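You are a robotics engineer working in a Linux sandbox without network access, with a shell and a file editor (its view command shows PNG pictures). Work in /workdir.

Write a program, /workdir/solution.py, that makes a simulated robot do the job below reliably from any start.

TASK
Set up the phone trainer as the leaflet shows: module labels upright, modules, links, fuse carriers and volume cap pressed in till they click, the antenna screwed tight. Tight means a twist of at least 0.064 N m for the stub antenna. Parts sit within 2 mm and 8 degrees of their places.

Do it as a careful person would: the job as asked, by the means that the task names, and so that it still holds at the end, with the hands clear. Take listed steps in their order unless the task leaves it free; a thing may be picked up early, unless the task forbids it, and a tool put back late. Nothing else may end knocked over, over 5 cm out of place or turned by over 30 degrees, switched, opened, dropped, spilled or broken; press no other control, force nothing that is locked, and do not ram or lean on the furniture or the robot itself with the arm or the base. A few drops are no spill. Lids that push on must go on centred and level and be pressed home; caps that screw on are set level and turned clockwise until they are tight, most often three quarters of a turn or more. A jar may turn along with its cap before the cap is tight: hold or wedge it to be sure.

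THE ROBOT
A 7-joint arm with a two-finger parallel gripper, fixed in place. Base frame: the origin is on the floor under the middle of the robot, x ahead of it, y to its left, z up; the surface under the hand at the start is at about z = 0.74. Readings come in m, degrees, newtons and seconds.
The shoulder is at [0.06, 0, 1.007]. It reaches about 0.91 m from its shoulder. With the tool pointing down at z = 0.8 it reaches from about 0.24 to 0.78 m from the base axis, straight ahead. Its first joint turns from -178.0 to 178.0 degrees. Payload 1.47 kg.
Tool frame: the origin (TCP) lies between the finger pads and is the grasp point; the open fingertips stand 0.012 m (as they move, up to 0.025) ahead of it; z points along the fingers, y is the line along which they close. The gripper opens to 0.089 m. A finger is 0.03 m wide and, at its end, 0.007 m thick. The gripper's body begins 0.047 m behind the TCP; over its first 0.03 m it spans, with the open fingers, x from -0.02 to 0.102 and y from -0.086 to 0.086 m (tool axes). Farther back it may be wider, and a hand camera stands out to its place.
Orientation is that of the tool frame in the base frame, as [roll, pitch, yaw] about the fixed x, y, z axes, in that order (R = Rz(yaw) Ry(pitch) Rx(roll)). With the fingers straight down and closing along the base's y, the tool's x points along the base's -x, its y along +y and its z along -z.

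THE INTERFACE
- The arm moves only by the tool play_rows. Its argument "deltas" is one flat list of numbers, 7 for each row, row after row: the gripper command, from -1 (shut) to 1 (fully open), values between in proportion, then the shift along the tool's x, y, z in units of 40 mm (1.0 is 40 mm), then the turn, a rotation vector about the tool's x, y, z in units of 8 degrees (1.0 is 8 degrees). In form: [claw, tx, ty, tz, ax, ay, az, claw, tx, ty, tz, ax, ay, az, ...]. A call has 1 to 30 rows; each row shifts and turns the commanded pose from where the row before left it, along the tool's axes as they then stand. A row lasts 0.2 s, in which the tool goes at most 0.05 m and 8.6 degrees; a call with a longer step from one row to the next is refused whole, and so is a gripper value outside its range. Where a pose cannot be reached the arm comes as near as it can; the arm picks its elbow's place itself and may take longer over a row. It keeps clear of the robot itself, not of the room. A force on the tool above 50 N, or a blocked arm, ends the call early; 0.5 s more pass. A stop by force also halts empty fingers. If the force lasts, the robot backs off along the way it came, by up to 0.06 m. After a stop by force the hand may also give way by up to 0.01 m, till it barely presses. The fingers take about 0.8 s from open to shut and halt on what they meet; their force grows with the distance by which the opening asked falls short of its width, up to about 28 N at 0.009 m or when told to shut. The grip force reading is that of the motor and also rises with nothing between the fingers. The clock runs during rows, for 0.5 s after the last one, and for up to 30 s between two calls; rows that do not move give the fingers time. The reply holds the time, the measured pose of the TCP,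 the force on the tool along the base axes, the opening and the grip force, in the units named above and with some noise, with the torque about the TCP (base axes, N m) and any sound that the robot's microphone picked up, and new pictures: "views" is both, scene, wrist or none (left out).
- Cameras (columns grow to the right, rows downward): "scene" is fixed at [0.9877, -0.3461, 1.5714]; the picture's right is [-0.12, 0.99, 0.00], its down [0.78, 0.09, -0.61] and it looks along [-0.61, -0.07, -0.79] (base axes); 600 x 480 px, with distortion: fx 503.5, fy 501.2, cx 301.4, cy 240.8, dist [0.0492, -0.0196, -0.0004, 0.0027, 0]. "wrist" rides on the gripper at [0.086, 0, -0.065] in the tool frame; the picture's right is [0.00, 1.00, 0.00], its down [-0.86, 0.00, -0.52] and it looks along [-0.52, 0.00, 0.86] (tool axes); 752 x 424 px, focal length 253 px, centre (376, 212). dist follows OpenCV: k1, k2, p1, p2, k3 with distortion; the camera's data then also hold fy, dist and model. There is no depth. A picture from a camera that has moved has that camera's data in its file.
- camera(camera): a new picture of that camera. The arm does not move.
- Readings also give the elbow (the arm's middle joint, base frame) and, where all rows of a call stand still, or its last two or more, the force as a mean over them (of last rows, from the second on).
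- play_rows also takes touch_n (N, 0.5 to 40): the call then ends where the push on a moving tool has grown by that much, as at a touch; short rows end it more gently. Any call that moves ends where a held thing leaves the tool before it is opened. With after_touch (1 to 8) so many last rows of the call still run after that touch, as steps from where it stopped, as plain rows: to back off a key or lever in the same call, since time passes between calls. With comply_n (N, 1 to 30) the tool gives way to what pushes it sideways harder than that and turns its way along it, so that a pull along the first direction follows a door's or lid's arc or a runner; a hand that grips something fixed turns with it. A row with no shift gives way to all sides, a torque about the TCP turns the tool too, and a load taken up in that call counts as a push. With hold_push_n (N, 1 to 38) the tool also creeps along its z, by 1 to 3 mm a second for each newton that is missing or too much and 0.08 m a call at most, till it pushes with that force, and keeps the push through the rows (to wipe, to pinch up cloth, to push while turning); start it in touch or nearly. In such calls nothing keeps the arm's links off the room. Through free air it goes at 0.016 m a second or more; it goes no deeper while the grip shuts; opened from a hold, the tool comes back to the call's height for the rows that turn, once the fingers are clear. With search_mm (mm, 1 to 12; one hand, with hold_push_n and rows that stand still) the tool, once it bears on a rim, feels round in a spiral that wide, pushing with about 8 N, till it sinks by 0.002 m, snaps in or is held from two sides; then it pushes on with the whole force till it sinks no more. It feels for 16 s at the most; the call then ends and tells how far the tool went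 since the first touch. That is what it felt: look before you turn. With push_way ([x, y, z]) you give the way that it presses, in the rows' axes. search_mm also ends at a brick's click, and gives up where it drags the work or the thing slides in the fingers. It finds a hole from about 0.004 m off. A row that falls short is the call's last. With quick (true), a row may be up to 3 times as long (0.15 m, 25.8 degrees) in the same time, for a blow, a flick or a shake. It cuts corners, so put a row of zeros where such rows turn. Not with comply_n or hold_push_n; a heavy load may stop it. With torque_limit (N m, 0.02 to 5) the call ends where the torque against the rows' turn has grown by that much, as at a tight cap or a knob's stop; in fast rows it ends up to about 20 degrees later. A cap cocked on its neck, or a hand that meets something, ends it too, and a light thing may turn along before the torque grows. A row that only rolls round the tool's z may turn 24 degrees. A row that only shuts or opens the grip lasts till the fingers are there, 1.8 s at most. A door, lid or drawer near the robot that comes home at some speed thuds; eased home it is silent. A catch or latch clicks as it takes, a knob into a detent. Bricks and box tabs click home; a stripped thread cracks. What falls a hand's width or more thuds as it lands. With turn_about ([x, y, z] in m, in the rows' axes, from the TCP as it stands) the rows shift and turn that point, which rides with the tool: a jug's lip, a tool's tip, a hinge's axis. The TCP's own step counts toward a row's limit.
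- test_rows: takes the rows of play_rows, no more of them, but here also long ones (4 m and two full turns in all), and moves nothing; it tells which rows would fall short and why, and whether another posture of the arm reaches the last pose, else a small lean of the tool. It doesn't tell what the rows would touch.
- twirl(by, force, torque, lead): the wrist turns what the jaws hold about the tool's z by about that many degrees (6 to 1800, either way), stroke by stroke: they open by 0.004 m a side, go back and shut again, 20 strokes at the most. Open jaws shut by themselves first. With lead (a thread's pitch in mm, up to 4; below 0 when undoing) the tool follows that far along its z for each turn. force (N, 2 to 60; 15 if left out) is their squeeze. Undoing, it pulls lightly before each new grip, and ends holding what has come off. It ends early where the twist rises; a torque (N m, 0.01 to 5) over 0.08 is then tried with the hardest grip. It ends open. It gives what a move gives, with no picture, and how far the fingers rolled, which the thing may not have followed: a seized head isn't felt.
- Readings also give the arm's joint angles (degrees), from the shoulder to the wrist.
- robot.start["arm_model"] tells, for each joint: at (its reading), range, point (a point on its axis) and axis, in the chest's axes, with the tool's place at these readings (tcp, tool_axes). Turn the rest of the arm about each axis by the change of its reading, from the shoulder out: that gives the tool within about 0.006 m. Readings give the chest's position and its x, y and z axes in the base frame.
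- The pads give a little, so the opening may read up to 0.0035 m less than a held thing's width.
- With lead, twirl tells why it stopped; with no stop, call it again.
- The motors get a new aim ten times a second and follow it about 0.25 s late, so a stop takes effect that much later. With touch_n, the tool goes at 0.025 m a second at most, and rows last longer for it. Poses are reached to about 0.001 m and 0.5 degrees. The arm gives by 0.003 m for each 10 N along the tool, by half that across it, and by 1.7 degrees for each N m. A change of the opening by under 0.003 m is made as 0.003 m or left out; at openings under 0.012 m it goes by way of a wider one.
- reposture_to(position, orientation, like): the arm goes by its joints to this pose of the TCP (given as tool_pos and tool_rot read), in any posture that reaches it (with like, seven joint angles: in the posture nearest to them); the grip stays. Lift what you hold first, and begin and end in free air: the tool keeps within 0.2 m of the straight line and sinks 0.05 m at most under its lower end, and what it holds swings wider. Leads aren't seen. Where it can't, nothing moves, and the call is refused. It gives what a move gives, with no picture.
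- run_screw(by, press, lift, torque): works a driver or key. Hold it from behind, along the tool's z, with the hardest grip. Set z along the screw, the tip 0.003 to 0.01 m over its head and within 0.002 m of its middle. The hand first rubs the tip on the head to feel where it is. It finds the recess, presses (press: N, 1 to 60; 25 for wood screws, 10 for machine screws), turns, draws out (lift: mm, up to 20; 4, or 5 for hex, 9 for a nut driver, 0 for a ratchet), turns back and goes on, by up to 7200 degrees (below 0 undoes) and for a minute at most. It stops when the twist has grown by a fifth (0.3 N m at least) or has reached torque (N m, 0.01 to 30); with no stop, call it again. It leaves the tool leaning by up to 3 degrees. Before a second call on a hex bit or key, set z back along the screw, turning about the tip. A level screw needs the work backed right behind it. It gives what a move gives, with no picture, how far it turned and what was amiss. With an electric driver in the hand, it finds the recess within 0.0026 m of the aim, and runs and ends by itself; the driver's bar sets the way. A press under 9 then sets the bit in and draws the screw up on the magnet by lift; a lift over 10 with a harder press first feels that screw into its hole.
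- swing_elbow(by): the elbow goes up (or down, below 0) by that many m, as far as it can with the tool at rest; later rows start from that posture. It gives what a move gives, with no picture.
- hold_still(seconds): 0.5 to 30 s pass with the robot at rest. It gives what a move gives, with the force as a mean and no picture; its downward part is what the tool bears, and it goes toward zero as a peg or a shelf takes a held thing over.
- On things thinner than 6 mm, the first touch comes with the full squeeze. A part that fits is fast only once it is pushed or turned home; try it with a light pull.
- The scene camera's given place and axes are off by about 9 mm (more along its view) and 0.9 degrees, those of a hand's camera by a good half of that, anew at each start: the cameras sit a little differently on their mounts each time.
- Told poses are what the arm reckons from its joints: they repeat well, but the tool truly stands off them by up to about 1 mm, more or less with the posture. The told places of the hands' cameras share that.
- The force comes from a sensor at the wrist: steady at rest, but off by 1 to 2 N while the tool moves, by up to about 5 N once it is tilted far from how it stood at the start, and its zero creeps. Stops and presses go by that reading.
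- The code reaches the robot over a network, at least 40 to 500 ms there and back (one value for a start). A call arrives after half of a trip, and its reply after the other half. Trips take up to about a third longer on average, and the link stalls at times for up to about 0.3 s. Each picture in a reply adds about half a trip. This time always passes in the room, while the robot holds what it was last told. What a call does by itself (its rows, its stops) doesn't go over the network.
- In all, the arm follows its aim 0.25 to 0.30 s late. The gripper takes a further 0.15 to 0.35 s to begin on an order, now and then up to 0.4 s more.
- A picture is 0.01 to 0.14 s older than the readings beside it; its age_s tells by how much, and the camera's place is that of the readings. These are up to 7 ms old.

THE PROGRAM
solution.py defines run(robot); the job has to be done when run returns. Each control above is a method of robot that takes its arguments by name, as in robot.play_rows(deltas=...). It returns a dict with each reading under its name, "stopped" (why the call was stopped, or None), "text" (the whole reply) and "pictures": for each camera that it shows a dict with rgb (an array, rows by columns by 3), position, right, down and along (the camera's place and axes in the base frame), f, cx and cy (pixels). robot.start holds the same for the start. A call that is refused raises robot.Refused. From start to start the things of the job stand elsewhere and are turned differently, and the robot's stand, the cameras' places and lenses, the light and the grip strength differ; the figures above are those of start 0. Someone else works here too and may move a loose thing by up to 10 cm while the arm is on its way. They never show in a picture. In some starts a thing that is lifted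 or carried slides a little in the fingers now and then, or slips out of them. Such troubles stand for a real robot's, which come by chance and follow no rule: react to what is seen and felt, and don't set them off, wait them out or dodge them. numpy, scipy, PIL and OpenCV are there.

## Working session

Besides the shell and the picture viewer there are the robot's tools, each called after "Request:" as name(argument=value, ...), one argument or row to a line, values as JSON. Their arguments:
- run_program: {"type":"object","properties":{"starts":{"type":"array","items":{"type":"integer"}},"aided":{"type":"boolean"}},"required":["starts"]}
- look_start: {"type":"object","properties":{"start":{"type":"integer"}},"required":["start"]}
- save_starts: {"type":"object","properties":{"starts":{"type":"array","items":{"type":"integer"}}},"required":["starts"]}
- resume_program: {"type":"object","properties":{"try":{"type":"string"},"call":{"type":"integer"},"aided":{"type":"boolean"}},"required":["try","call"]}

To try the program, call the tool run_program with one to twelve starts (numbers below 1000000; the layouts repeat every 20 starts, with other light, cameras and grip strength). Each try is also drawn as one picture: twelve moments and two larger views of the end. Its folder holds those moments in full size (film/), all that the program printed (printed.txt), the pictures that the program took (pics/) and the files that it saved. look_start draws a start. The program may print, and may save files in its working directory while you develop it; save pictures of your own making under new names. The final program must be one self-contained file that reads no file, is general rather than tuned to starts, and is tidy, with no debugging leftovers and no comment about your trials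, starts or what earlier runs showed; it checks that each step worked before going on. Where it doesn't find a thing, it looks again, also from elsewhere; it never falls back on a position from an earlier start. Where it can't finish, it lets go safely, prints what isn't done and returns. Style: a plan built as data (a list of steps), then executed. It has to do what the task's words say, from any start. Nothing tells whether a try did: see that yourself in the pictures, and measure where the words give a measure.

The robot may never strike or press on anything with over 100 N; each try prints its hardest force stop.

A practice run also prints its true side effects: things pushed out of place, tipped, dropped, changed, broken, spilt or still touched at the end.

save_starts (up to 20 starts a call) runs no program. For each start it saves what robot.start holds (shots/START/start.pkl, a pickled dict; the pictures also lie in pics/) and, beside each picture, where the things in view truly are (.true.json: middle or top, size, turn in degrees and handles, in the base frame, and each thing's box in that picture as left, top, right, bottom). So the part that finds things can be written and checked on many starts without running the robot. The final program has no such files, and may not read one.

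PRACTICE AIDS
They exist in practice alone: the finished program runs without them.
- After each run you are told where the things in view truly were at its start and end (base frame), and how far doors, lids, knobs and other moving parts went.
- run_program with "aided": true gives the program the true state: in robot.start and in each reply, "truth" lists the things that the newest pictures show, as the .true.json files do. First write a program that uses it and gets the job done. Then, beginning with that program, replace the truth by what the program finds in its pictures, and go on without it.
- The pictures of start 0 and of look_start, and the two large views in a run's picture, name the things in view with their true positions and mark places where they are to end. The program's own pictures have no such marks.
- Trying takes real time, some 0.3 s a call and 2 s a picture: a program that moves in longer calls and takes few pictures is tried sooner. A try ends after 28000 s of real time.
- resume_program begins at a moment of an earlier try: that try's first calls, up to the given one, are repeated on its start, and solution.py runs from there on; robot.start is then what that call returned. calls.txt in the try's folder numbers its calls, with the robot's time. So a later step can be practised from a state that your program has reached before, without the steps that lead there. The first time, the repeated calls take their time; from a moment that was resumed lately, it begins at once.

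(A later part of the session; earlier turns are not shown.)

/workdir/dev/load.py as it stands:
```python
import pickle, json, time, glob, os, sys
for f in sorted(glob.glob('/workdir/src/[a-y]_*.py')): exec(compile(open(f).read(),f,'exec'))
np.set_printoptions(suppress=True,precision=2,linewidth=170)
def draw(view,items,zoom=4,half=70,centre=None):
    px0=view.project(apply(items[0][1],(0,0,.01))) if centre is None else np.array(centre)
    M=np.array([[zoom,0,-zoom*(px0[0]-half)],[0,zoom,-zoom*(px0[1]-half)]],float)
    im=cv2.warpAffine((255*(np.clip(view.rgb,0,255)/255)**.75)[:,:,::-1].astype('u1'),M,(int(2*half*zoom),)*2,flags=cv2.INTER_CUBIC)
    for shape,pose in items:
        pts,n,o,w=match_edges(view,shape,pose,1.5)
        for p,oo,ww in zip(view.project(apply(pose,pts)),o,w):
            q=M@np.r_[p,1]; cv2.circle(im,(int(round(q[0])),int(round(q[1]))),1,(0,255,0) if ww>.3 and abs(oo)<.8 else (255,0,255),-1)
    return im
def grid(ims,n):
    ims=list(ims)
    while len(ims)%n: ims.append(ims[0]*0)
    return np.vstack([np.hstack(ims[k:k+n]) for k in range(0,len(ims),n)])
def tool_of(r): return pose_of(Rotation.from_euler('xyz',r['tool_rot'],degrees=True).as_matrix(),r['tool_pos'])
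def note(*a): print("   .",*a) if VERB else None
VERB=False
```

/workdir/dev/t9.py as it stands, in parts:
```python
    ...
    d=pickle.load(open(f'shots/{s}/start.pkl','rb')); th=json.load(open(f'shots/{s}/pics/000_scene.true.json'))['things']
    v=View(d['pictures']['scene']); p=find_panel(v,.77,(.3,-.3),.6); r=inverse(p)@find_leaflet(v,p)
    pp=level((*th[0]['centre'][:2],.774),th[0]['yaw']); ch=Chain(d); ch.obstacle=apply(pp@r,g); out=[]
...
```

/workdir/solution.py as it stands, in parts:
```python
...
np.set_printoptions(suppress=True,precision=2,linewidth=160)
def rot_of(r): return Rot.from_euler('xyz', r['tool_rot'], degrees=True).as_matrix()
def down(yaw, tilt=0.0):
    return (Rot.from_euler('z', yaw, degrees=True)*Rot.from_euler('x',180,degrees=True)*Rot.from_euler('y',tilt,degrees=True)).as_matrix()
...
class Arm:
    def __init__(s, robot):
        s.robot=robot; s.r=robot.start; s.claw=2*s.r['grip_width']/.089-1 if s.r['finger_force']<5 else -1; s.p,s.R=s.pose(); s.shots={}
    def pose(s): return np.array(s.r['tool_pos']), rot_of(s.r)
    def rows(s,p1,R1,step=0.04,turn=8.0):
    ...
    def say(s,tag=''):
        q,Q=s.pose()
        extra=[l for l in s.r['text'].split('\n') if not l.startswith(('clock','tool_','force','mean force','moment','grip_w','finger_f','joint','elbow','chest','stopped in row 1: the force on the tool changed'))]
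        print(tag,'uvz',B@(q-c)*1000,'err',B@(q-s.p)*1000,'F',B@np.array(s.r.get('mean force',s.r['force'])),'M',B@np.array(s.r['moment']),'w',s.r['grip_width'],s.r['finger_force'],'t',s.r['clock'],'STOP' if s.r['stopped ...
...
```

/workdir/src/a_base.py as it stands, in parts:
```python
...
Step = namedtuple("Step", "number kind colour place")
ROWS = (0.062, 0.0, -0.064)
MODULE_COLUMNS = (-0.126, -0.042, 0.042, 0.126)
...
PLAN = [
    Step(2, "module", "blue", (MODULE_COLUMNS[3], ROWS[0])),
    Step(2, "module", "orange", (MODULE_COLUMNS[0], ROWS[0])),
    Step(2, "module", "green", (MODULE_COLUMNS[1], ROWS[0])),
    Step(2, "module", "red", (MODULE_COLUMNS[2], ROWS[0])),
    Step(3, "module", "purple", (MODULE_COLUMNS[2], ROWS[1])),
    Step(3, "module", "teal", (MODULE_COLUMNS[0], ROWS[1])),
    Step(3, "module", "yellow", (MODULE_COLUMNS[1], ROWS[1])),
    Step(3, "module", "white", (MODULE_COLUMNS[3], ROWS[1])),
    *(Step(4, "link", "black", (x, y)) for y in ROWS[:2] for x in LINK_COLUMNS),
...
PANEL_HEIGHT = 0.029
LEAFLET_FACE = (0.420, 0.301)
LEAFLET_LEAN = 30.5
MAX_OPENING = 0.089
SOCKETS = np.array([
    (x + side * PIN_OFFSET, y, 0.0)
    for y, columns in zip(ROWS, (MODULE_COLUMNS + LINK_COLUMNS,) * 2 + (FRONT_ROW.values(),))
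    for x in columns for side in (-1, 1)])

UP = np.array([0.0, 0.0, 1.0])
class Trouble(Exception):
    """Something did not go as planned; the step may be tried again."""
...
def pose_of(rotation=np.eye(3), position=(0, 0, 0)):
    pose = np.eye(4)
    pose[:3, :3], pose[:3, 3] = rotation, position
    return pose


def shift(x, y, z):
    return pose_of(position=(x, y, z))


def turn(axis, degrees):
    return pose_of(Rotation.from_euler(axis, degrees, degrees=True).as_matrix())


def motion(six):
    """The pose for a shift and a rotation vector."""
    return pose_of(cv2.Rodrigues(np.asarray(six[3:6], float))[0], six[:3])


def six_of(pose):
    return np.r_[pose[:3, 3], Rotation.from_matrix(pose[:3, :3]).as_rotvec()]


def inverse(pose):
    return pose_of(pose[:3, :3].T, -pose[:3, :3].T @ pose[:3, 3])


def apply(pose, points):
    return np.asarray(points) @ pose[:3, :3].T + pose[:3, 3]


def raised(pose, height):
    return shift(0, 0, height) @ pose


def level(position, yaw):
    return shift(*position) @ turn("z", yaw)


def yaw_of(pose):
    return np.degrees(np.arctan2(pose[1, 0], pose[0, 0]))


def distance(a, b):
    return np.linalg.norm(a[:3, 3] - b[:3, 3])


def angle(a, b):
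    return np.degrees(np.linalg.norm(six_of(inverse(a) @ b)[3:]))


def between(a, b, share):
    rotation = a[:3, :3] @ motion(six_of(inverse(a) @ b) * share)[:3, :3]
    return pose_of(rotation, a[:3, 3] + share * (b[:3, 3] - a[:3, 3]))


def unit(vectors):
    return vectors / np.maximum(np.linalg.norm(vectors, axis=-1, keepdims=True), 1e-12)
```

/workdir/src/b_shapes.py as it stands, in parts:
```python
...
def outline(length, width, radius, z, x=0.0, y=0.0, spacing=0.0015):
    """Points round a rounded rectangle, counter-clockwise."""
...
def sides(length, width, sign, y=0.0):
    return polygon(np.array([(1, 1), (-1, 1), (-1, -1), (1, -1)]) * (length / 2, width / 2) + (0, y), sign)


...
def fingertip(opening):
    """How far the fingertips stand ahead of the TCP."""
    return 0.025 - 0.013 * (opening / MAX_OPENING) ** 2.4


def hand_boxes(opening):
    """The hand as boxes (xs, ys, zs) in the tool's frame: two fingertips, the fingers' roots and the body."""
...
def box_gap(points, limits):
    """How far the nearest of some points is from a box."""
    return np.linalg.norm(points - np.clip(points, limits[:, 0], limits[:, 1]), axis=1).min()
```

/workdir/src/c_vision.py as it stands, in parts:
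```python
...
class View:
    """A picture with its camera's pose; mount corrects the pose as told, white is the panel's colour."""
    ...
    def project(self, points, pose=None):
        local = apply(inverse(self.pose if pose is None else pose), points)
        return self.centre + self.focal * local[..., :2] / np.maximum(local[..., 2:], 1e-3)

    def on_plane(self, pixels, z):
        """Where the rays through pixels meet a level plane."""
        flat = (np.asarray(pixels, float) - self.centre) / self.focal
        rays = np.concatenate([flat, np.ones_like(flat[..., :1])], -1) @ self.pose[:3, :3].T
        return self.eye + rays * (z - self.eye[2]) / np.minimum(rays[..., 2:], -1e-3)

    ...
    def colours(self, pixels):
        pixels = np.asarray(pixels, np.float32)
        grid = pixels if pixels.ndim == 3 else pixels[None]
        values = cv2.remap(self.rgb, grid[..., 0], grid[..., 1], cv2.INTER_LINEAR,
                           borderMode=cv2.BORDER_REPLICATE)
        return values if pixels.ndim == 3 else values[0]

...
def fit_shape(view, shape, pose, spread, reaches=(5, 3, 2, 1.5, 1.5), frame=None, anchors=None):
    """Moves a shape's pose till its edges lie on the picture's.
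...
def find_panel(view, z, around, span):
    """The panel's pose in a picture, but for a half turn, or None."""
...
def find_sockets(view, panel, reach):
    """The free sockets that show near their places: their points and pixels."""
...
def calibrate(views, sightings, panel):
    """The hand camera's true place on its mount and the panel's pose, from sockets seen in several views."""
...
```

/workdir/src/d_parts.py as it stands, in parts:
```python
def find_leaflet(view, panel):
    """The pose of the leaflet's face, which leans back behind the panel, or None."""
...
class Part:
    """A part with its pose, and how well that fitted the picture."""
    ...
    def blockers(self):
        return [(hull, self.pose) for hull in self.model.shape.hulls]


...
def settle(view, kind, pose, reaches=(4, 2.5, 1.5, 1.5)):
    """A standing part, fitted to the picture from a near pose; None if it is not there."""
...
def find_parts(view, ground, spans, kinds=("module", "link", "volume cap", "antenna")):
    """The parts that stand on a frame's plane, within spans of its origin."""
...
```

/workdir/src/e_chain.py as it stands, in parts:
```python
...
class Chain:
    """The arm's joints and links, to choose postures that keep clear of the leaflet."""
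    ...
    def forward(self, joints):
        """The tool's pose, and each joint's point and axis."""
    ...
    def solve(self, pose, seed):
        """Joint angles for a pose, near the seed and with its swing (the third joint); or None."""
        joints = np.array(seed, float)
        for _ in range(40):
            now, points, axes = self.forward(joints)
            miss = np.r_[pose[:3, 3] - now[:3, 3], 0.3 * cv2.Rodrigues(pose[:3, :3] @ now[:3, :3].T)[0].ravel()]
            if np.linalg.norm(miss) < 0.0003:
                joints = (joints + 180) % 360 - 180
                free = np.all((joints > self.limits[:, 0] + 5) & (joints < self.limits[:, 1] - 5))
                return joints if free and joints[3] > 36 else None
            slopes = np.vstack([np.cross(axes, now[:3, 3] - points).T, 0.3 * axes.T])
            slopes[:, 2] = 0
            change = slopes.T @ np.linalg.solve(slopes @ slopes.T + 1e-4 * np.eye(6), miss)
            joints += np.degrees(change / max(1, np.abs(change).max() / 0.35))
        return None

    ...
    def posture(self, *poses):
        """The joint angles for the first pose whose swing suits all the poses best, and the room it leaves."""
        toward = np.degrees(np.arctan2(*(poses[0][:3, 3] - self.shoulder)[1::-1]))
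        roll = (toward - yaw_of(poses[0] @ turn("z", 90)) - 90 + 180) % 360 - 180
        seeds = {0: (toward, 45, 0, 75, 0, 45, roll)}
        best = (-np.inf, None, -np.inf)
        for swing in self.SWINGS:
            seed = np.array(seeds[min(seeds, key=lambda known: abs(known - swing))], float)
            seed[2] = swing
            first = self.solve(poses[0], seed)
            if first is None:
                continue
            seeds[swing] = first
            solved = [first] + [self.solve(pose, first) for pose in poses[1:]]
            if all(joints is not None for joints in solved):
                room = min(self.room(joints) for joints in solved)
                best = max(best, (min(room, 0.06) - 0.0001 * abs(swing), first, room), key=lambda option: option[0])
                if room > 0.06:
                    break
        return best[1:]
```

```bash
cd /workdir; sed -i 's/return joints if free and joints\[3\] > 36 else None/return joints if free and joints[3] > 36 and joints[5] > 16 else None/' src/e_chain.py
cat > src/f_arm.py <<'E'
class Arm:
    """Moves the tool and keeps the newest readings."""

    def __init__(self, robot):
        self.robot, self.chain = robot, Chain(robot.start)
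        self.opening, self.clicks, self.picture = MAX_OPENING, 0, None
        self.read(robot.start)
        self.aim = self.pose

    def read(self, reply):
        self.pose = pose_of(Rotation.from_euler("xyz", reply["tool_rot"], degrees=True).as_matrix(), reply["tool_pos"])
        self.joints = np.array(reply["joint angles"], float)
        self.force = np.array(reply.get("mean force", reply["force"]), float)
        self.moment = np.array(reply["moment"], float)
        self.width, self.stopped, self.text = reply["grip_width"], reply["stopped"], reply["text"]
        self.picture = reply.get("pictures", {}).get("wrist")
        self.clicks += any("heard" in line and ("snap" in line or "click" in line) for line in self.text.splitlines())
        if self.stopped:
            self.aim = self.pose

    def move(self, *poses, still=0, step=0.04, loaded=False, look=False, **options):
        """Goes straight from pose to pose, then rests for some rows. True if nothing stopped it.

        Under load the tool lags its aim, so the rows then go on from the aim.
        """
        if not loaded:
            self.aim = self.pose
        changes = []
        for pose in poses:
            start = self.aim
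            count = int(max(distance(start, pose) / step, angle(start, pose) / 8)) + 1
            for share in np.arange(1, count + 1) / count:
                following = between(start, pose, share)
                changes.append(six_of(inverse(self.aim) @ following))
                self.aim = following
        claw = float(np.clip(2 * self.opening / MAX_OPENING - 1, -1, 1))
        rows = [(claw, *change[:3] / 0.04, *np.degrees(change[3:]) / 8) for change in changes + [np.zeros(6)] * still]
        for first in range(0, len(rows), 30):
            views = "wrist" if look and first + 30 >= len(rows) else "none"
            self.read(self.robot.play_rows(deltas=np.ravel(rows[first:first + 30]).tolist(), views=views, **options))
            if self.stopped:
                return False
        return True

    def set_opening(self, opening, look=False):
        self.opening = opening
        self.move(still=3, look=look)

    def snapshot(self):
        """The hand camera's picture from where the tool is."""
        if self.picture is None:
            self.picture = self.robot.camera(camera="wrist")["pictures"]["wrist"]
        return self.picture

    def lowest(self, pose, load):
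        """The height of the lowest point of the hand and of what it carries (points in the tool's frame)."""
        corners = [(x, y, z) for xs, ys, zs in hand_boxes(self.width) for x in xs for y in ys for z in zs]
        return apply(pose, np.vstack([corners, load]))[:, 2].min()

    def route(self, goal, posture, floor, load):
        """Legs (pose, joints) to a goal: up, across with everything above the floor, and down."""
        chain = self.chain
        for height in floor + np.array([0.002, 0.015, 0.03, 0.06, 0.1, 0.15, 0.2, 0.25, 0.3]):
            up, over = (raised(pose, max(height - self.lowest(pose, load), 0)) for pose in (self.pose, goal))
            legs = [(up, chain.solve(up, self.joints) if distance(up, self.pose) else self.joints),
                    (over, chain.solve(over, posture)), (goal, chain.solve(goal, posture))]
            if any(joints is None for _, joints in legs):
                continue
            across = np.linspace(legs[0][1], legs[1][1], 24)
            need = min(0.03, chain.room(legs[0][1]), chain.room(legs[2][1])) - 0.003
            if all(self.lowest(chain.forward(joints)[0], load) > floor and chain.room(joints) > need for joints in across):
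                return legs
        raise Trouble("there is no free way for the arm")

    def travel(self, goal, posture, floor, load):
        """Goes to a goal in free air and ends in the given posture's swing."""
        for pose, joints in self.route(goal, posture, floor, load):
            if distance(pose, self.pose) < 0.003 and angle(pose, self.pose) < 1 and abs(joints[2] - self.joints[2]) < 10:
                continue
            if np.abs(joints - self.joints).max() < 15 and abs(joints[2] - self.joints[2]) < 10:
                self.move(pose)
            else:
                self.reposture(pose, joints)
            if self.stopped:
                raise Trouble(f"the arm was stopped: {self.stopped}")

    def reposture(self, pose, joints):
        orientation = Rotation.from_matrix(pose[:3, :3]).as_euler("xyz", degrees=True)
        try:
            self.read(self.robot.reposture_to(position=pose[:3, 3].tolist(), orientation=orientation.tolist(),
                                              like=joints.tolist()))
        except self.robot.Refused as refusal:
            raise Trouble(f"the arm refused a move: {refusal}") from None

    def push(self, limit, deepest):
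        """Presses straight down till a click, a force or a height of the TCP, then relaxes. True at a click.

        The arm bends outward as it pushes, so its aim is drawn inward to match.
        """
        self.move(still=3)
        start, rest, clicks, aside = self.pose, self.force, self.clicks, np.zeros(3)
        inward = unit((self.chain.shoulder - start[:3, 3]) * (1, 1, 0))
        for depth in np.arange(0.003, 0.055, 0.003):
            bend = max(depth - 0.001 - (start[2, 3] - self.pose[2, 3]), 0)
            self.move(shift(*(aside + 0.42 * bend * inward - depth * UP)) @ start, still=2, loaded=True)
            load = self.force - rest
            aside += 0.0002 * load * (1, 1, 0)
            if self.clicks > clicks or self.stopped or load[2] > limit or self.pose[2, 3] < deepest:
                break
        self.move(raised(start, self.pose[2, 3] - start[2, 3]), still=1, step=0.01, loaded=True)
        return self.clicks > clicks


E
cat > src/g_job.py <<'E'
# ---------------------------------------------------------------- the bench

def hand_pose(x, y, z, yaw, lean):
    """The tool pointing down. At yaw 0 it closes along y, the camera toward x; lean tips the hand away from the camera."""
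    return level((x, y, z), yaw) @ turn("x", 180) @ turn("y", lean)


FIRST_LOOKS = [hand_pose(0, 0.04, 0.16, -90, 15), hand_pose(0, 0.03, 0.22, -90, 20), hand_pose(0.03, 0, 0.2, 0, 20)]
CALIBRATION_LOOKS = [hand_pose(0, -0.03, 0.086, -90, 25), hand_pose(0, 0.05, 0.086, -90, -15),
                     hand_pose(-0.03, 0, 0.106, 180, 0), hand_pose(0.03, 0, 0.086, 0, 25)]
SURVEYS = [
    [hand_pose(0.29, 0.095, 0.15, -90, 20), hand_pose(-0.32, 0.095, 0.15, -90, 20)],
    [hand_pose(-0.27, 0.03, 0.11, 0, 5), hand_pose(0.27, 0.03, 0.11, 0, 5)],
    [hand_pose(0.42, 0.1, 0.13, -90, 20), hand_pose(0.22, -0.04, 0.13, -90, 25), hand_pose(0, -0.04, 0.13, -90, 25),
     hand_pose(-0.22, -0.02, 0.13, -90, 25), hand_pose(-0.42, 0.14, 0.13, -90, 20)],
]
PANEL_BODY = box((-0.168, 0.168), (-0.116, 0.116), (-PANEL_HEIGHT, 0))
NO_LOAD = np.zeros((0, 3))


class Bench:
    """What is known of the panel, the leaflet and the parts, and the looking that keeps it so."""

    def __init__(self, robot):
        self.robot, self.arm = robot, Arm(robot)
        self.mount, self.white, self.panel = np.eye(4), np.full(3, 200.0), None
        self.loose, self.nests, self.mounted = [], [], {}

    def seat(self, step, panel=None):
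        """The pose in which a step's part is to end."""
        return (self.panel if panel is None else panel) @ shift(*step.place, KINDS[step.kind].seat)

    def standing(self):
        return self.loose + [Part(step.kind, step.colour, self.seat(step)) for step in self.mounted]

    def floor(self):
        """The height above which the hand and its load pass over everything but the leaflet."""
        tops = [part.pose[2, 3] + part.model.top for part in self.standing()]
        return max([self.panel[2, 3] + 0.024] + tops) + 0.012

    def go(self, goal, *then, load=NO_LOAD):
        """Travels to a pose, in a posture that also suits the poses that are to follow."""
        posture, room = self.arm.chain.posture(goal, *then)
        if room < MIN_ROOM:
            raise Trouble("a place is out of the arm's reach")
        self.arm.travel(goal, posture, self.floor(), load)

    def view(self, but=None):
        """The hand camera's view, with the fingers and the known things as what may hide others."""
        view = View(self.arm.snapshot(), self.mount, self.white)
        view.blockers = [(box(*limits), self.arm.pose) for limits in hand_boxes(self.arm.width)[:-1]]
        view.blockers += [(PANEL_BODY, self.panel)]
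        view.blockers += [blocker for part in self.standing() if part is not but for blocker in part.blockers()]
        return view

    def open_up(self):
        """Finds the panel and the leaflet, calibrates the hand camera and looks for the parts."""
        self.find_furniture()
        views = [self.find_panel_by_hand(0.07)]
        for look in CALIBRATION_LOOKS:
            self.go(self.panel @ look)
            views.append(self.view())
        sightings = [find_sockets(view, self.panel, 0.007) for view in views]
        if sum(len(points) >= 8 for points, _ in sightings) < 3:
            raise Trouble("too few sockets show to calibrate the camera")
        self.mount, self.panel, miss = calibrate(views, sightings, self.panel)
        note("calibrated", six_of(self.mount) * 1e3, self.panel[:3, 3] * 1e3, yaw_of(self.panel), miss, [len(p) for p, _ in sightings])
        if miss > 0.3:
            raise Trouble("the camera's calibration does not fit")
        self.place_leaflet()
        self.white = np.median(views[0].colours(views[0].project(apply(self.panel, SOCKETS + (0, 0.01, 0)))), 0) / PANEL_TINT
        self.survey(SURVEYS[0])

    def find_furniture(self):
        """The panel and the leaflet, roughly, from the scene camera; the hand rises out of the way between looks."""
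        picture = self.robot.start["pictures"]["scene"]
        for _ in range(3):
            view = View(picture)
            panel = find_panel(view, TABLE_HEIGHT + PANEL_HEIGHT, view.on_plane(view.centre, TABLE_HEIGHT), 0.6)
            for half_turn in (0, 180) if panel is not None else ():
                self.panel = panel @ turn("z", half_turn)
                leaflet = find_leaflet(view, self.panel)
                if leaflet is not None:
                    self.leaflet = inverse(self.panel) @ leaflet
                    note("leaflet", apply(self.leaflet, (0, -0.15, 0)) * 1e3)
                    return self.place_leaflet()
            self.arm.move(raised(self.arm.pose, 0.08))
            picture = self.robot.camera(camera="scene")["pictures"]["scene"]
        raise Trouble("the panel and its leaflet are not in sight")

    def place_leaflet(self):
        xs, ys = (np.linspace(-size / 2, size / 2, count) for size, count in zip(LEAFLET_FACE, (36, 14)))
        self.arm.chain.obstacle = apply(self.panel @ self.leaflet, [(x, y, 0) for x in xs for y in ys])

    def find_panel_by_hand(self, span, load=NO_LOAD):
        """Looks at the whole panel from above; gives the view in which it was found."""
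        for look in FIRST_LOOKS:
            self.go(self.panel @ look, load=load)
            view = self.view()
            view.blockers = view.blockers[:6]
            found = find_panel(view, self.panel[2, 3], self.panel[:3, 3], span)
            if found is not None:
                self.panel = min((found, found @ turn("z", 180)), key=lambda pose: angle(pose, self.panel))
                return view
        raise Trouble("the hand camera does not find the panel")

    def track_panel(self, view):
        """The panel's pose as this view shows it, or None if it is no longer where it was."""
        anchors = find_sockets(view, self.panel, 0.004)
        panel, support = fit_shape(view, PANEL, self.panel, (0.002, 0.002, 0.0007, 0.15, 0.15, 0.5), (4, 2, 1.5), anchors=anchors)
        note("panel", six_of(inverse(self.panel) @ panel) * 1e3, round(support, 2), len(anchors[0]))
        if support < 0.45:
            return None
        self.panel = level((*panel[:2, 3], self.panel[2, 3]), yaw_of(panel))
        return panel

    def ground(self, position):
        """A frame on the mat, turned like the panel."""
        return level((*position[:2], self.panel[2, 3] - PANEL_HEIGHT), yaw_of(self.panel))

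    def survey(self, looks):
        """Looks for loose parts from some poses and notes those that are new."""
        for look in looks:
            try:
                self.go(self.panel @ look)
            except Trouble:
                continue
            known, self.loose = self.loose, []
            view = self.view()
            middle = view.on_plane(view.centre, self.panel[2, 3])
            self.loose = find_parts(view, self.ground(middle), (0.22, 0.2))
            self.loose += [old for old in known if all(distance(old.pose, new.pose) > 0.015 for new in self.loose)]
            note("survey", *(f"{p.colour} {p.kind[:4]} {(inverse(self.panel) @ p.pose)[:2, 3] * 1e3} {p.support:.2f};" for p in self.loose))


# ---------------------------------------------------------------- the steps

Grip = namedtuple("Grip", "pose width cost")


def grips_of(model):
    """Ways to hold an upright part, the simplest first; the poses are the tool's in the part's frame."""
    grips = []
    square = model.repeat == 360
    for yaw, cost in zip((0, -90, 180, 90), (6, 0, 9, 12) if square else (0, 20, 4, 24) if model.repeat else (0, 6, 9, 12)):
        width = model.sides[yaw % 180 == 0]
        for lean in (0, 10, 15, 20, 25, 30, 35, 40, -15):
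            slant = np.radians(abs(lean))
            depth = model.depth - 0.009 * np.cos(slant) - 0.015 * np.sin(slant)
            pose = hand_pose(0, 0, model.top - depth, yaw, lean) @ shift(0, 0, 0.009 - fingertip(width))
            grips.append(Grip(pose, width, 0.001 * (cost + 0.4 * abs(lean))))
    return sorted(grips, key=lambda grip: grip.cost)


class Fitter:
    """Takes the plan's steps, one part after the other."""

    def __init__(self, bench):
        self.bench, self.arm = bench, bench.arm
        self.part, self.held = None, None

    def do(self, step):
        part = self.choose(step)
        target = self.bench.seat(step)
        grip = self.plan_grip(part, target)
        if grip is None:
            nest, grip = self.plan_regrip(part, target)
            self.pick(part, grip)
            self.park(nest)
            part = self.bench.loose[-1]
            grip = self.plan_grip(part, target)
        self.pick(part, grip)
        self.insert(step)
        if step.kind == "antenna":
            self.screw(step)
        else:
            self.press(step)

    def choose(self, step):
        """The loose part for a step; the hand looks further afield till it has seen one."""
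        for looks in [[]] + SURVEYS[::-1][1:] + SURVEYS[-1:]:
            self.bench.survey(looks)
            parts = [part for part in self.bench.loose if (part.kind, part.colour) == (step.kind, step.colour)]
            if parts:
                return min(parts, key=lambda part: distance(part.pose, self.bench.panel))
        raise Trouble("it is not to be found")

    def aligned(self, part, pose):
        """Of the poses in which a part looks the same, the one turned most like the panel."""
        off = (yaw_of(self.bench.panel) - yaw_of(pose) + 180) % 360 - 180
        repeat = part.model.repeat
        return pose @ turn("z", 0 if repeat == 360 else repeat * round(off / repeat) if repeat else off)

    def room(self, part, pose, grip):
        """How freely the arm holds a part at a pose; below 0 the hand would touch something."""
        tool = pose @ grip.pose
        others = [apply(other.pose, other.model.shape.points) for other in self.bench.standing() if other is not part]
        rim = apply(self.bench.panel, outline(0.336, 0.232, 0.003, 0.0, spacing=0.004))
        points = apply(inverse(tool), np.vstack(others + [rim]))
        if min(box_gap(points, limits) for limits in hand_boxes(grip.width + 2 * CLEARANCE)) < 0.002:
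            return -1.0
        return self.arm.chain.posture(tool, raised(tool, 0.06))[1]

    def plan_grip(self, part, target):
        """The best grip that suits both where a part stands and its target, or None."""
        part.pose = self.aligned(part, part.pose)
        best, best_merit = None, -np.inf
        for grip in grips_of(part.model):
            if AMPLE_ROOM - grip.cost <= best_merit:
                break
            room = self.room(part, part.pose, grip)
            if room >= MIN_ROOM:
                room = min(room, self.room(part, target, grip), AMPLE_ROOM)
            if room >= MIN_ROOM and room - grip.cost > best_merit:
                best, best_merit = grip, room - grip.cost
        return best

    def plan_regrip(self, part, target):
        """An empty nest from which a part can be taken anew, and the grip that gets it there."""
        for kind, nest in sorted(self.bench.nests, key=lambda nest: distance(nest[1], self.arm.pose)):
            if KINDS[kind].sides == part.model.sides:
                grip = self.plan_grip(part, nest)
                if grip and self.plan_grip(Part(part.kind, part.colour, nest), target):
                    return nest, grip
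        raise Trouble("no grip suits both the part and its place")

    def sight(self, part):
        """Measures a standing part anew; False if it is gone or is not what it seemed."""
        view = self.bench.view(but=part)
        found = find_parts(view, self.bench.ground(part.pose[:3, 3]), (0.012, 0.012),
                           ["link" if part.kind == "fuse carrier" else part.kind])
        note("sight", *(f"{p.colour} {p.kind} {(inverse(part.pose) @ p.pose)[:3, 3] * 1e3} {p.support:.2f}" for p in found))
        if not found:
            self.bench.loose.remove(part)
            return False
        same = (found[0].kind, found[0].colour) == (part.kind, part.colour)
        part.kind, part.colour = found[0].kind, found[0].colour
        part.pose = self.aligned(part, found[0].pose)
        return same

    def pick(self, part, grip):
        """Grips a standing part, lifts it out of its nest and notes how it sits in the fingers."""
        bench, arm = self.bench, self.arm
        above = bench.floor() + 0.003 - arm.lowest(part.pose @ grip.pose, NO_LOAD)
        bench.go(raised(part.pose @ grip.pose, above), part.pose @ grip.pose)
        arm.set_opening(grip.width + 2 * CLEARANCE, look=True)
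        if not self.sight(part):
            raise Trouble("the part is not where it was seen")
        tool = level(part.pose[:3, 3], yaw_of(part.pose)) @ grip.pose
        if not arm.move(raised(tool, 0.025), tool, still=1, look=True, touch_n=6):
            raise Trouble("the fingers met something on the way down")
        seen = settle(bench.view(but=part), part.kind, part.pose, (3, 2, 1.5))
        note("around", None if seen is None else ((inverse(part.pose) @ seen.pose)[:3, 3] * 1e3, seen.support), (inverse(tool) @ arm.pose)[:3, 3] * 1e3)
        if seen is None or distance(seen.pose, part.pose) > 0.003:
            raise Trouble("the part is not between the fingers")
        arm.set_opening(0.0, look=True)
        if not -0.004 < arm.width - grip.width < 0.003:
            raise Trouble("the fingers did not close on the part")
        bench.loose.remove(part)
        if part.model.foot:
            bench.nests.append((part.kind, level(seen.pose[:3, 3], yaw_of(seen.pose))))
        self.part, self.held = part, inverse(arm.pose) @ seen.pose
        self.track_held(bench.view(), 0.0005)
        arm.move(raised(arm.pose, 0.014), raised(arm.pose, above + 0.02), step=0.02)

    def load(self):
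        """The held part's outermost points, in the tool's frame."""
        model = self.part.model
        return apply(self.held, np.vstack([model.shape.points, [(x, 0, -model.foot) for x in (-0.012, 0.012)]]))

    def track_held(self, view, slack):
        """Measures how the part sits in the fingers."""
        spread = (slack, 0.0007, slack, 0.5, 2000 * slack, 0.5)
        pose, support = fit_shape(view, self.part.model.shape, self.arm.pose @ self.held, spread, (4, 2.5, 1.5, 1.5),
                                  frame=self.arm.pose)
        note("held", six_of(inverse(self.held) @ inverse(self.arm.pose) @ pose) * 1e3, round(support, 2), self.arm.width)
        if support < 0.3 or self.arm.width < 0.006:
            raise Trouble("the part has slipped")
        self.held = inverse(self.arm.pose) @ pose
        view.blockers += [(hull, pose) for hull in self.part.model.shape.hulls]

    def tool_for(self, pose):
        return pose @ inverse(self.held)

    def carry(self, target):
        """Brings the held part over a target, its foot just above everything that stands."""
        above = self.bench.floor() + 0.003 - self.arm.lowest(self.tool_for(target), self.load())
        self.bench.go(raised(self.tool_for(target), above), self.tool_for(target), load=self.load())

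    def park(self, nest):
        """Stands the held part in an empty nest."""
        arm, part = self.arm, self.part
        self.carry(nest)
        arm.move(self.tool_for(raised(nest, 0.018)), still=1, look=True, step=0.02)
        self.track_held(self.bench.view(), 0.001)
        arm.move(self.tool_for(raised(nest, 0.013)), self.tool_for(raised(nest, -0.002)), touch_n=4)
        part.pose = arm.pose @ self.held
        note("parked", (inverse(nest) @ part.pose)[:3, 3] * 1e3)
        if part.pose[2, 3] - nest[2, 3] > 0.003:
            raise Trouble("the part does not go into the nest")
        self.bench.nests = [other for other in self.bench.nests if other[1] is not nest]
        self.bench.loose.append(part)
        self.release()

    def release(self):
        self.arm.set_opening(self.arm.width + 2 * CLEARANCE)
        self.part, self.held = None, None

    def aim_at(self, step):
        """Looks at the held part and the panel; gives the part's seat as seen from here."""
        view = self.bench.view()
        self.track_held(view, 0.001)
        panel = self.bench.track_panel(view)
        if panel is None:
            raise Trouble("the panel is not where it was")
        return self.bench.seat(step, panel)

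    def insert(self, step):
        """Sets the held part onto its place, with a light touch."""
        arm, model = self.arm, self.part.model
        entry = model.entry + model.foot - model.seat
        self.carry(self.bench.seat(step))
        seat = self.aim_at(step)
        if not arm.move(self.tool_for(raised(seat, entry + 0.007)), still=1, look=True, touch_n=6):
            raise Trouble("the part met something on the way down")
        seat = self.aim_at(step)
        self.clicks = arm.clicks
        arm.move(self.tool_for(raised(seat, entry + 0.003)), self.tool_for(raised(seat, -0.002)), touch_n=5)
        off = inverse(seat) @ arm.pose @ self.held
        note("inserted", six_of(off) * 1e3)
        if step.kind != "antenna" and off[2, 3] > entry - 0.0015:
            raise Trouble("the part does not go in")
        self.home = self.tool_for(seat)

    def press(self, step):
        """Pushes the part home in the fingers; if that is not enough, with the fingertips on its top."""
        bench, arm, model = self.bench, self.arm, self.part.model
        clicked = arm.clicks > self.clicks or arm.push(17, self.home[2, 3] - 0.002)
        self.release()
        bench.mounted[step] = clicked
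        if not clicked:
            tool = bench.seat(step) @ hand_pose(0, 0, model.top + fingertip(0), -90 if step.kind == "module" else 0, 0)
            arm.move(raised(arm.pose, 0.035))
            arm.opening = 0.0
            arm.move(raised(tool, 0.018), still=3)
            arm.move(raised(tool, -0.002), touch_n=4)
            bench.mounted[step] = arm.clicks > self.clicks or arm.push(38, tool[2, 3] - 0.003)
        arm.move(raised(arm.pose, 0.035))
        if not bench.mounted[step]:
            raise Trouble("it did not click")

    def screw(self, step):
        arm = self.arm
        for _ in range(4):
            arm.read(self.bench.robot.twirl(by=720, force=20, torque=0.1, lead=0.7))
            if "rose to the torque" in arm.text:
                break
        self.bench.mounted[step] = True
        self.release()
        arm.move(raised(arm.pose, 0.05))


def run(robot):
    bench = Bench(robot)
    fitter = Fitter(bench)
    bench.open_up()
    for step in PLAN:
        note("=====", step)
        try:
            fitter.do(step)
        except Trouble as trouble:
            print("TROUBLE", step, trouble)
            robot.camera(camera="scene")
            robot.camera(camera="wrist")
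            return
    bench.go(bench.panel @ FIRST_LOOKS[0])
    bench.view()
E
python - <<'E'
s=open('/workdir/src/a_base.py').read()
s=s.replace('''    Step(2, "module", "blue", (MODULE_COLUMNS[3], ROWS[0])),\n''','').replace('''    Step(3, "module", "purple", (MODULE_COLUMNS[2], ROWS[1])),\n''','''    Step(2, "module", "blue", (MODULE_COLUMNS[3], ROWS[0])),\n''').replace('''    Step(3, "module", "white"''','''    Step(3, "module", "purple", (MODULE_COLUMNS[2], ROWS[1])),\n    Step(3, "module", "white"''')
s=s.replace("MAX_OPENING = 0.089\n","MAX_OPENING = 0.089\nPANEL_TINT = np.array([1.0, 0.99, 0.92])\nTABLE_HEIGHT = 0.745\nCLEARANCE = 0.007\nMIN_ROOM, AMPLE_ROOM = 0.022, 0.055\n")
open('/workdir/src/a_base.py','w').write(s)
E
cat > src/z_dev.py <<'E'


np.set_printoptions(suppress=True, precision=2, linewidth=200)
def note(*a): print("   .", *a)
class Logged:
    def __init__(s, robot): s.r = robot; s.start = robot.start; s.Refused = robot.Refused; s.n = 0; s.log = []
    def __getattr__(s, name):
        def call(**k):
            r = getattr(s.r, name)(**k); s.n += 1
            extra = [l for l in r['text'].split('\n') if not l.startswith(('clock', 'tool_', 'force', 'mean force', 'moment', 'grip_w', 'finger_f', 'joint', 'elbow', 'chest'))]
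            s.log.append((name, k, {a: b for a, b in r.items() if a != 'pictures'}, list(r.get('pictures', {}))))
            if 'tool_pos' in r:
                B = np.array([[.7071, .7071, 0], [-.7071, .7071, 0], [0, 0, 1]])
                print('#%d %s t%.0f' % (s.n, name[:4], r['clock']), (B @ (np.array(r['tool_pos']) - (.414, -.484, .774)) * 1e3).round(1), 'F', (B @ r.get('mean force', r['force'])).round(1), 'w', r['grip_width'], 'J', np.round(r['joint angles']).astype(int), *[a for a in k if a in ('touch_n', 'search_mm')], *r.get('pictures', {}), *extra)
            return r
        return call
run_plain = run
def run(robot):
    import pickle
    robot = Logged(robot)
    try: run_plain(robot)
    finally: pickle.dump(robot.log, open('log.pkl', 'wb'))
E
cat > build.sh <<'E'
#!/bin/bash
cd /workdir; cat src/[a-z]_*.py > solution.py; python -m py_compile solution.py && wc -l solution.py
E
chmod +x build.sh; ./build.sh
```

```text
1208 solution.py
```

Request:
run_program(
  starts=[3],
)

```text
start 3: the program ran to its end; ended at 45 s after 26 calls; force stops 0; side effects: trainer charger is still touched; picture: runs/008_start3/film.png
truly, at the start (base frame, m): phone trainer panel middle [0.414, -0.484, 0.764], turned 45.0 degrees; orange charger module middle [0.214, -0.67, 0.762], turned 45.0 degrees; green battery module middle [0.067, -0.704, 0.762], turned 45.0 degrees; red power module middle [0.226, -0.771, 0.762], turned 45.0 degrees; blue processor module middle [0.158, -0.613, 0.762], turned 45.0 degrees; teal display module middle [0.169, -0.715, 0.762], turned 45.0 degrees; yellow audio module middle [0.271, -0.726, 0.762], turned 45.0 degrees; purple memory module middle [0.112, -0.658, 0.762], turned 45.0 degrees; white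 radio module middle [0.124, -0.76, 0.762], turned 45.0 degrees; black bridging link middle [0.486, -0.25, 0.761], turned 45.0 degrees; black bridging link middle [0.571, -0.165, 0.761], turned 45.0 degrees; black bridging link middle [0.572, -0.251, 0.761], turned 45.0 degrees; black bridging link middle [0.614, -0.209, 0.761], turned 45.0 degrees; black bridging link middle [0.573, -0.337, 0.761], turned 45.0 degrees; black bridging link middle [0.66, -0.339, 0.761], turned 45.0 degrees; red bridging link middle [0.528, -0.207, 0.761], turned 45.0 degrees
truly, at the end (base frame, m): phone trainer panel middle [0.414, -0.484, 0.764], turned 45.0 degrees; orange charger module middle [0.28, -0.53, 0.791], turned 45.0 degrees; green battery module middle [0.067, -0.704, 0.762], turned 45.0 degrees; red power module middle [0.226, -0.771, 0.762], turned 45.0 degrees; blue processor module middle [0.158, -0.613, 0.762], turned 45.0 degrees; teal display module middle [0.169, -0.715, 0.762], turned 45.0 degrees; yellow audio module middle [0.271, -0.726, 0.762], turned 45.0 degrees; purple memory module middle [0.112, -0.658, 0.762], turned 45.0 degrees; white radio module middle [0.124, -0.76, 0.762], turned 45.0 degrees; black bridging link middle [0.486, -0.25, 0.761], turned 45.0 degrees; black bridging link middle [0.571, -0.165, 0.761], turned 45.0 degrees; black bridging link middle [0.572, -0.251, 0.761], turned 45.0 degrees; black bridging link middle [0.614, -0.209, 0.761], turned 45.0 degrees; black bridging link middle [0.573, -0.337, 0.761], turned 45.0 degrees; black bridging link middle [0.66, -0.339, 0.761], turned 45.0 degrees; red bridging link middle [0.528, -0.207, 0.761], turned 45.0 degrees
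our 219 0.6 1.1 0.73 0.67
   . colour 262 0.45 0.98 0.73 0.66
   . survey white modu [-400.85    8.52] 0.88; yellow modu [-272.77  -71.41] 0.89; orange modu [-272.66    8.54] 0.90; red modu [-336.49  -71.24] 0.96; green modu [-400.51   88.67] 0.88; teal modu [-336.69    8.38] 0.99; blue modu [-272.65   88.69] 0.90; purple modu [-336.51   88.58] 0.96; black link [277.21 -69.99] 0.93; black link [337.02  54.36] 0.88; grey fuse [277.2   54.18] 0.55; red link [277.21 116.26] 0.98; red link [216.96 -69.85] 0.99; grey fuse [216.95  54.2 ] 0.70; grey fuse [216.83  -8.14] 0.69; black link [336.93 116.32] 0.86; black link [217.1 116.4] 0.86; black volu [337.08 -69.62] 0.88; black ante [276.95  -8.18] 0.59;
   . ===== Step(number=2, kind='module', colour='orange', place=(-0.126, 0.062))
#15 repo t29 [-272.4    9.5   53.1] F [ 0.1 -0.1 -0.1] w 0.0887 J [-76  53  -1  61   1  66 -32]
#16 play t31 [-272.3    9.5   52. ] F [ 0.1 -0.1  0.2] w 0.05 J [-76  53  -1  61   1  65 -32] wrist
   . colour 20 0.69 0.87 0.49 0.58
   . sight orange module [0.28 0.14 0.17] 0.93
#17 play t34 [-272.6    8.6   11.3] F [ 0.1 -0.4  0.2] w 0.05 J [-76  57  -1  61   1  62 -32] touch_n wrist
   . colour 21 0.73 0.92 0.44 0.54
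   . around (array([ 0.06, -0.46,  0.31]), np.float64(0.7967032967032966)) [ 0.54  0.56 -0.8 ]
#18 play t35 [-272.1    8.8   11.7] F [ 0.2 -0.2  1.3] w 0.036 J [-76  57  -1  61   1  62 -32] wrist
   . held [-0.25 -0.1   0.49  2.45  0.57 -0.21] 0.68 0.036
#19 play t38 [-272.2    8.8   71.9] F [ 0.4 -0.2 -0.1] w 0.036 J [-76  53  -2  58   2  69 -32]
#20 play t39 [-272.2    8.7   77.3] F [-0.1 -0.6 -0.4] w 0.036 J [-76  52  -2  58   2  70 -32]
#21 repo t40 [-125.3   62.4   78.8] F [-0.1 -0.4  0.1] w 0.036 J [-66  26  -1 101   1  53 -22]
   . held [ -0.    -0.03  -0.57 -27.25  -1.02   0.8 ] 0.59 0.036
   . panel [-0.36 -0.63 -0.13  0.51  1.65  0.42] 1.0 22
#23 play t43 [-126.1   60.7   46.9] F [-0.1 -0.2 -0.1] w 0.036 J [-66  31  -2  99   1  52 -22] touch_n wrist
   . held [-0.02 -0.35  0.72 -0.3  -1.74  0.08] 0.65 0.036
   . panel [-0.05  0.04 -0.    0.18  1.52  0.28] 1.0 15
#24 play t44 [-125.9   60.5   40. ] F [ 0.1 -0.8 -0.2] w 0.036 J [-66  31  -2 100   0  50 -22] touch_n stopped in row 2: the force on the tool changed by as much as was asked; the commanded pose now lies on the row's line, as far along as the tool got
   . inserted [-0.17 -0.8  11.28 -3.    0.67  3.21]
TROUBLE Step(number=2, kind='module', colour='orange', place=(-0.126, 0.062)) the part does not go in
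```

```bash
cd /workdir; grep -v colour runs/008_start3/printed.txt | head -24 | cut -c1-220; cat > dev/cmd.py <<'E'
exec(open('dev/load.py').read())
L=pickle.load(open(sys.argv[1]+'/log.pkl','rb')); B=np.array([[.7071,.7071,0],[-.7071,.7071,0],[0,0,1]]); cmd=None; prev=None
for n,(name,k,r,pics) in enumerate(L,1):
    if 'tool_pos' not in r or name=='camera': continue
    T=tool_of(r)
    if name=='reposture_to': cmd=pose_of(Rotation.from_euler('xyz',k['orientation'],degrees=True).as_matrix(),k['position']); reb=cmd
    elif name=='play_rows' and prev is not None:
        reb=prev.copy()
        for row in np.reshape(k['deltas'],(-1,7)):
            M=motion(np.r_[row[1:4]*.04,np.radians(row[4:]*8)]); reb=reb@M
            if cmd is not None: cmd=cmd@M
    prev=T
    if cmd is not None: print(n,name[:4],len(k.get('deltas',[]))//7,'vs cmd',B@(T-cmd)[:3,3]*1e3,np.degrees(six_of(inverse(cmd)@T)[3:]),'vs rebased',B@(T-reb)[:3,3]*1e3,'STOP' if r['stopped'] else '')
E
python dev/cmd.py runs/008_start3
```

```text
   . leaflet [ 14.65 181.82 -28.18]
#1 repo t5 [-12.1  32.9 160.9] F [ 0.9 -0.4  0.6] w 0.0887 J [-58  11   2 114   4  41 -14]
#3 repo t7 [  3.7 -32.5  85.1] F [ 1.1 -0.1  0.7] w 0.0887 J [-54  25   1 112  11  18 -18]
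#5 repo t9 [ 3.8 48.1 85.6] F [ 0.  -0.3 -0.4] w 0.0887 J [-53  34   0  87  -2  75  -8]
#7 repo t12 [-26.   -1.8 105.6] F [ 0.4 -0.3  0.3] w 0.0887 J [-55  31  -2  89   1  60  78]
#9 repo t16 [33.8 -2.4 85.5] F [ 0.  -0.1  0.2] w 0.0887 J [ -60   35    2   87   25   66 -116]
   . calibrated [ 2.26  0.53 -1.74 -6.59  3.36 10.44] [ 414.39 -483.93  774.76] 44.867782846933565 0.03525461283970799 [38, 27, 28, 33, 32]
#11 repo t21 [290.3  94.2 151.2] F [ 0.5 -0.4  0.7] w 0.0887 J [-20   4  -1 125 -15  33  35]
   . survey black link [277.21 -69.99] 0.93; black link [337.02  54.36] 0.88; grey fuse [277.2   54.18] 0.55; red link [277.21 116.26] 0.98; red link [216.96 -69.85] 0.99; grey fuse [216.95  54.2 ] 0.70; grey fuse [216.8
#13 repo t26 [-318.8   95.7  150.9] F [ 0.4 -0.3  0.6] w 0.0887 J [-86  26  -2  94  20  47 -55]
   . survey white modu [-400.85    8.52] 0.88; yellow modu [-272.77  -71.41] 0.89; orange modu [-272.66    8.54] 0.90; red modu [-336.49  -71.24] 0.96; green modu [-400.51   88.67] 0.88; teal modu [-336.69    8.38] 0.99;
#15 repo t29 [-272.4    9.5   53.1] F [ 0.1 -0.1 -0.1] w 0.0887 J [-76  53  -1  61   1  66 -32]
#16 play t31 [-272.3    9.5   52. ] F [ 0.1 -0.1  0.2] w 0.05 J [-76  53  -1  61   1  65 -32] wrist
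   . sight orange module [0.28 0.14 0.17] 0.93
#17 play t34 [-272.6    8.6   11.3] F [ 0.1 -0.4  0.2] w 0.05 J [-76  57  -1  61   1  62 -32] touch_n wrist
   . around (array([ 0.06, -0.46,  0.31]), np.float64(0.7967032967032966)) [ 0.54  0.56 -0.8 ]
#18 play t35 [-272.1    8.8   11.7] F [ 0.2 -0.2  1.3] w 0.036 J [-76  57  -1  61   1  62 -32] wrist
   . held [-0.25 -0.1   0.49  2.45  0.57 -0.21] 0.68 0.036
#19 play t38 [-272.2    8.8   71.9] F [ 0.4 -0.2 -0.1] w 0.036 J [-76  53  -2  58   2  69 -32]
#20 play t39 [-272.2    8.7   77.3] F [-0.1 -0.6 -0.4] w 0.036 J [-76  52  -2  58   2  70 -32]
#21 repo t40 [-125.3   62.4   78.8] F [-0.1 -0.4  0.1] w 0.036 J [-66  26  -1 101   1  53 -22]
   . held [ -0.    -0.03  -0.57 -27.25  -1.02   0.8 ] 0.59 0.036
   . panel [-0.36 -0.63 -0.13  0.51  1.65  0.42] 1.0 22
#23 play t43 [-126.1   60.7   46.9] F [-0.1 -0.2 -0.1] w 0.036 J [-66  31  -2  99   1  52 -22] touch_n wrist
1 repo 0 vs cmd [-0.07 -0.73 -0.57] [-0.14 -0.1   0.14] vs rebased [-0.07 -0.73 -0.57] 
3 repo 0 vs cmd [-0.3  -0.26 -0.44] [-0.01 -0.1   0.03] vs rebased [-0.3  -0.26 -0.44] 
5 repo 0 vs cmd [0.31 0.35 0.06] [ 0.28  0.2  -0.06] vs rebased [0.31 0.35 0.06] 
7 repo 0 vs cmd [0.17 0.6  0.06] [-0.1   0.   -0.07] vs rebased [0.17 0.6  0.06] 
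9 repo 0 vs cmd [-0.   -0.31 -0.04] [ 0.09 -0.2   0.03] vs rebased [-0.   -0.31 -0.04] 
11 repo 0 vs cmd [-0.21  0.08  0.44] [-0.06 -0.1   0.16] vs rebased [-0.21  0.08  0.44] 
13 repo 0 vs cmd [0.62 0.16 0.14] [-0.02 -0.2   0.06] vs rebased [0.62 0.16 0.14] 
15 repo 0 vs cmd [-0.24  0.52  1.  ] [0.31 0.12 0.  ] vs rebased [-0.24  0.52  1.  ] 
16 play 3 vs cmd [-0.1   0.52 -0.1 ] [-0.19  0.12  0.  ] vs rebased [ 0.14  0.   -1.1 ] 
17 play 3 vs cmd [-0.8 -0.1  0.7] [-0.09  0.02  0.01] vs rebased [-0.56 -0.53  0.8 ] 
18 play 3 vs cmd [-0.31  0.11  1.1 ] [-0.09  0.12  0.01] vs rebased [0.49 0.21 0.4 ] 
19 play 4 vs cmd [-0.35  0.24 -0.47] [-0.09  0.12  0.01] vs rebased [-0.14  0.   -1.58] 
20 play 1 vs cmd [-0.27  0.18 -0.89] [-0.09  0.12  0.01] vs rebased [ 0.07 -0.07 -0.42] 
21 repo 0 vs cmd [0.19 0.1  0.12] [-0.29  0.08  0.23] vs rebased [0.19 0.1  0.12] 
23 play 2 vs cmd [-0.32 -0.1  -0.32] [ 0.09 -0.14  0.15] vs rebased [-0.35 -0.16 -0.45] 
24 play 2 vs cmd [-0.42 -0.77 12.96] [ 0.04  0.03 -0.03] vs rebased [-0.14 -0.72 13.28] STOP
```

```bash
cd /workdir; cat src/[a-y]_*.py > solution.py; cat >> solution.py <<'E'
np.set_printoptions(suppress=True, precision=2, linewidth=200)
def note(*a): pass
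def run(robot):
    b=Bench(robot); b.find_furniture(); b.panel=level((.414,-.484,.774),45); a=b.arm; B=b.panel[:3,:3].T
    def err(T): return (B@(a.pose-T)[:3,3]*1e3).round(1)
    for uv,yaw in (((-.126,.062),-90),((.084,0),0),((-.126,-.064),0)):
        T=b.panel@hand_pose(*uv,.05,yaw,0); b.go(raised(T,.03)); a.aim=raised(T,.03); a.opening=0.0
        print(uv)
        for tag,k in (('row12',dict(step=.012)),('row6',dict(step=.006)),('row3',dict(step=.003)),('row1',dict(step=.0011)),('touch',dict(touch_n=6)),('row40',{})):
            out=[]
            for dx,dy in ((0,0),(.002,.002),(-.002,.001),(0,-.002)):
                a.move(raised(T,.02)@shift(dx,dy,0),loaded=True); a.move(raised(T,.0119),T,loaded=True,**k); e=err(T); a.move(still=3,loaded=True); out+=[e,err(T) if abs(e-err(T)).max()>.15 else '=']
            print(tag,*out)
E
```

```text
(no output)
```

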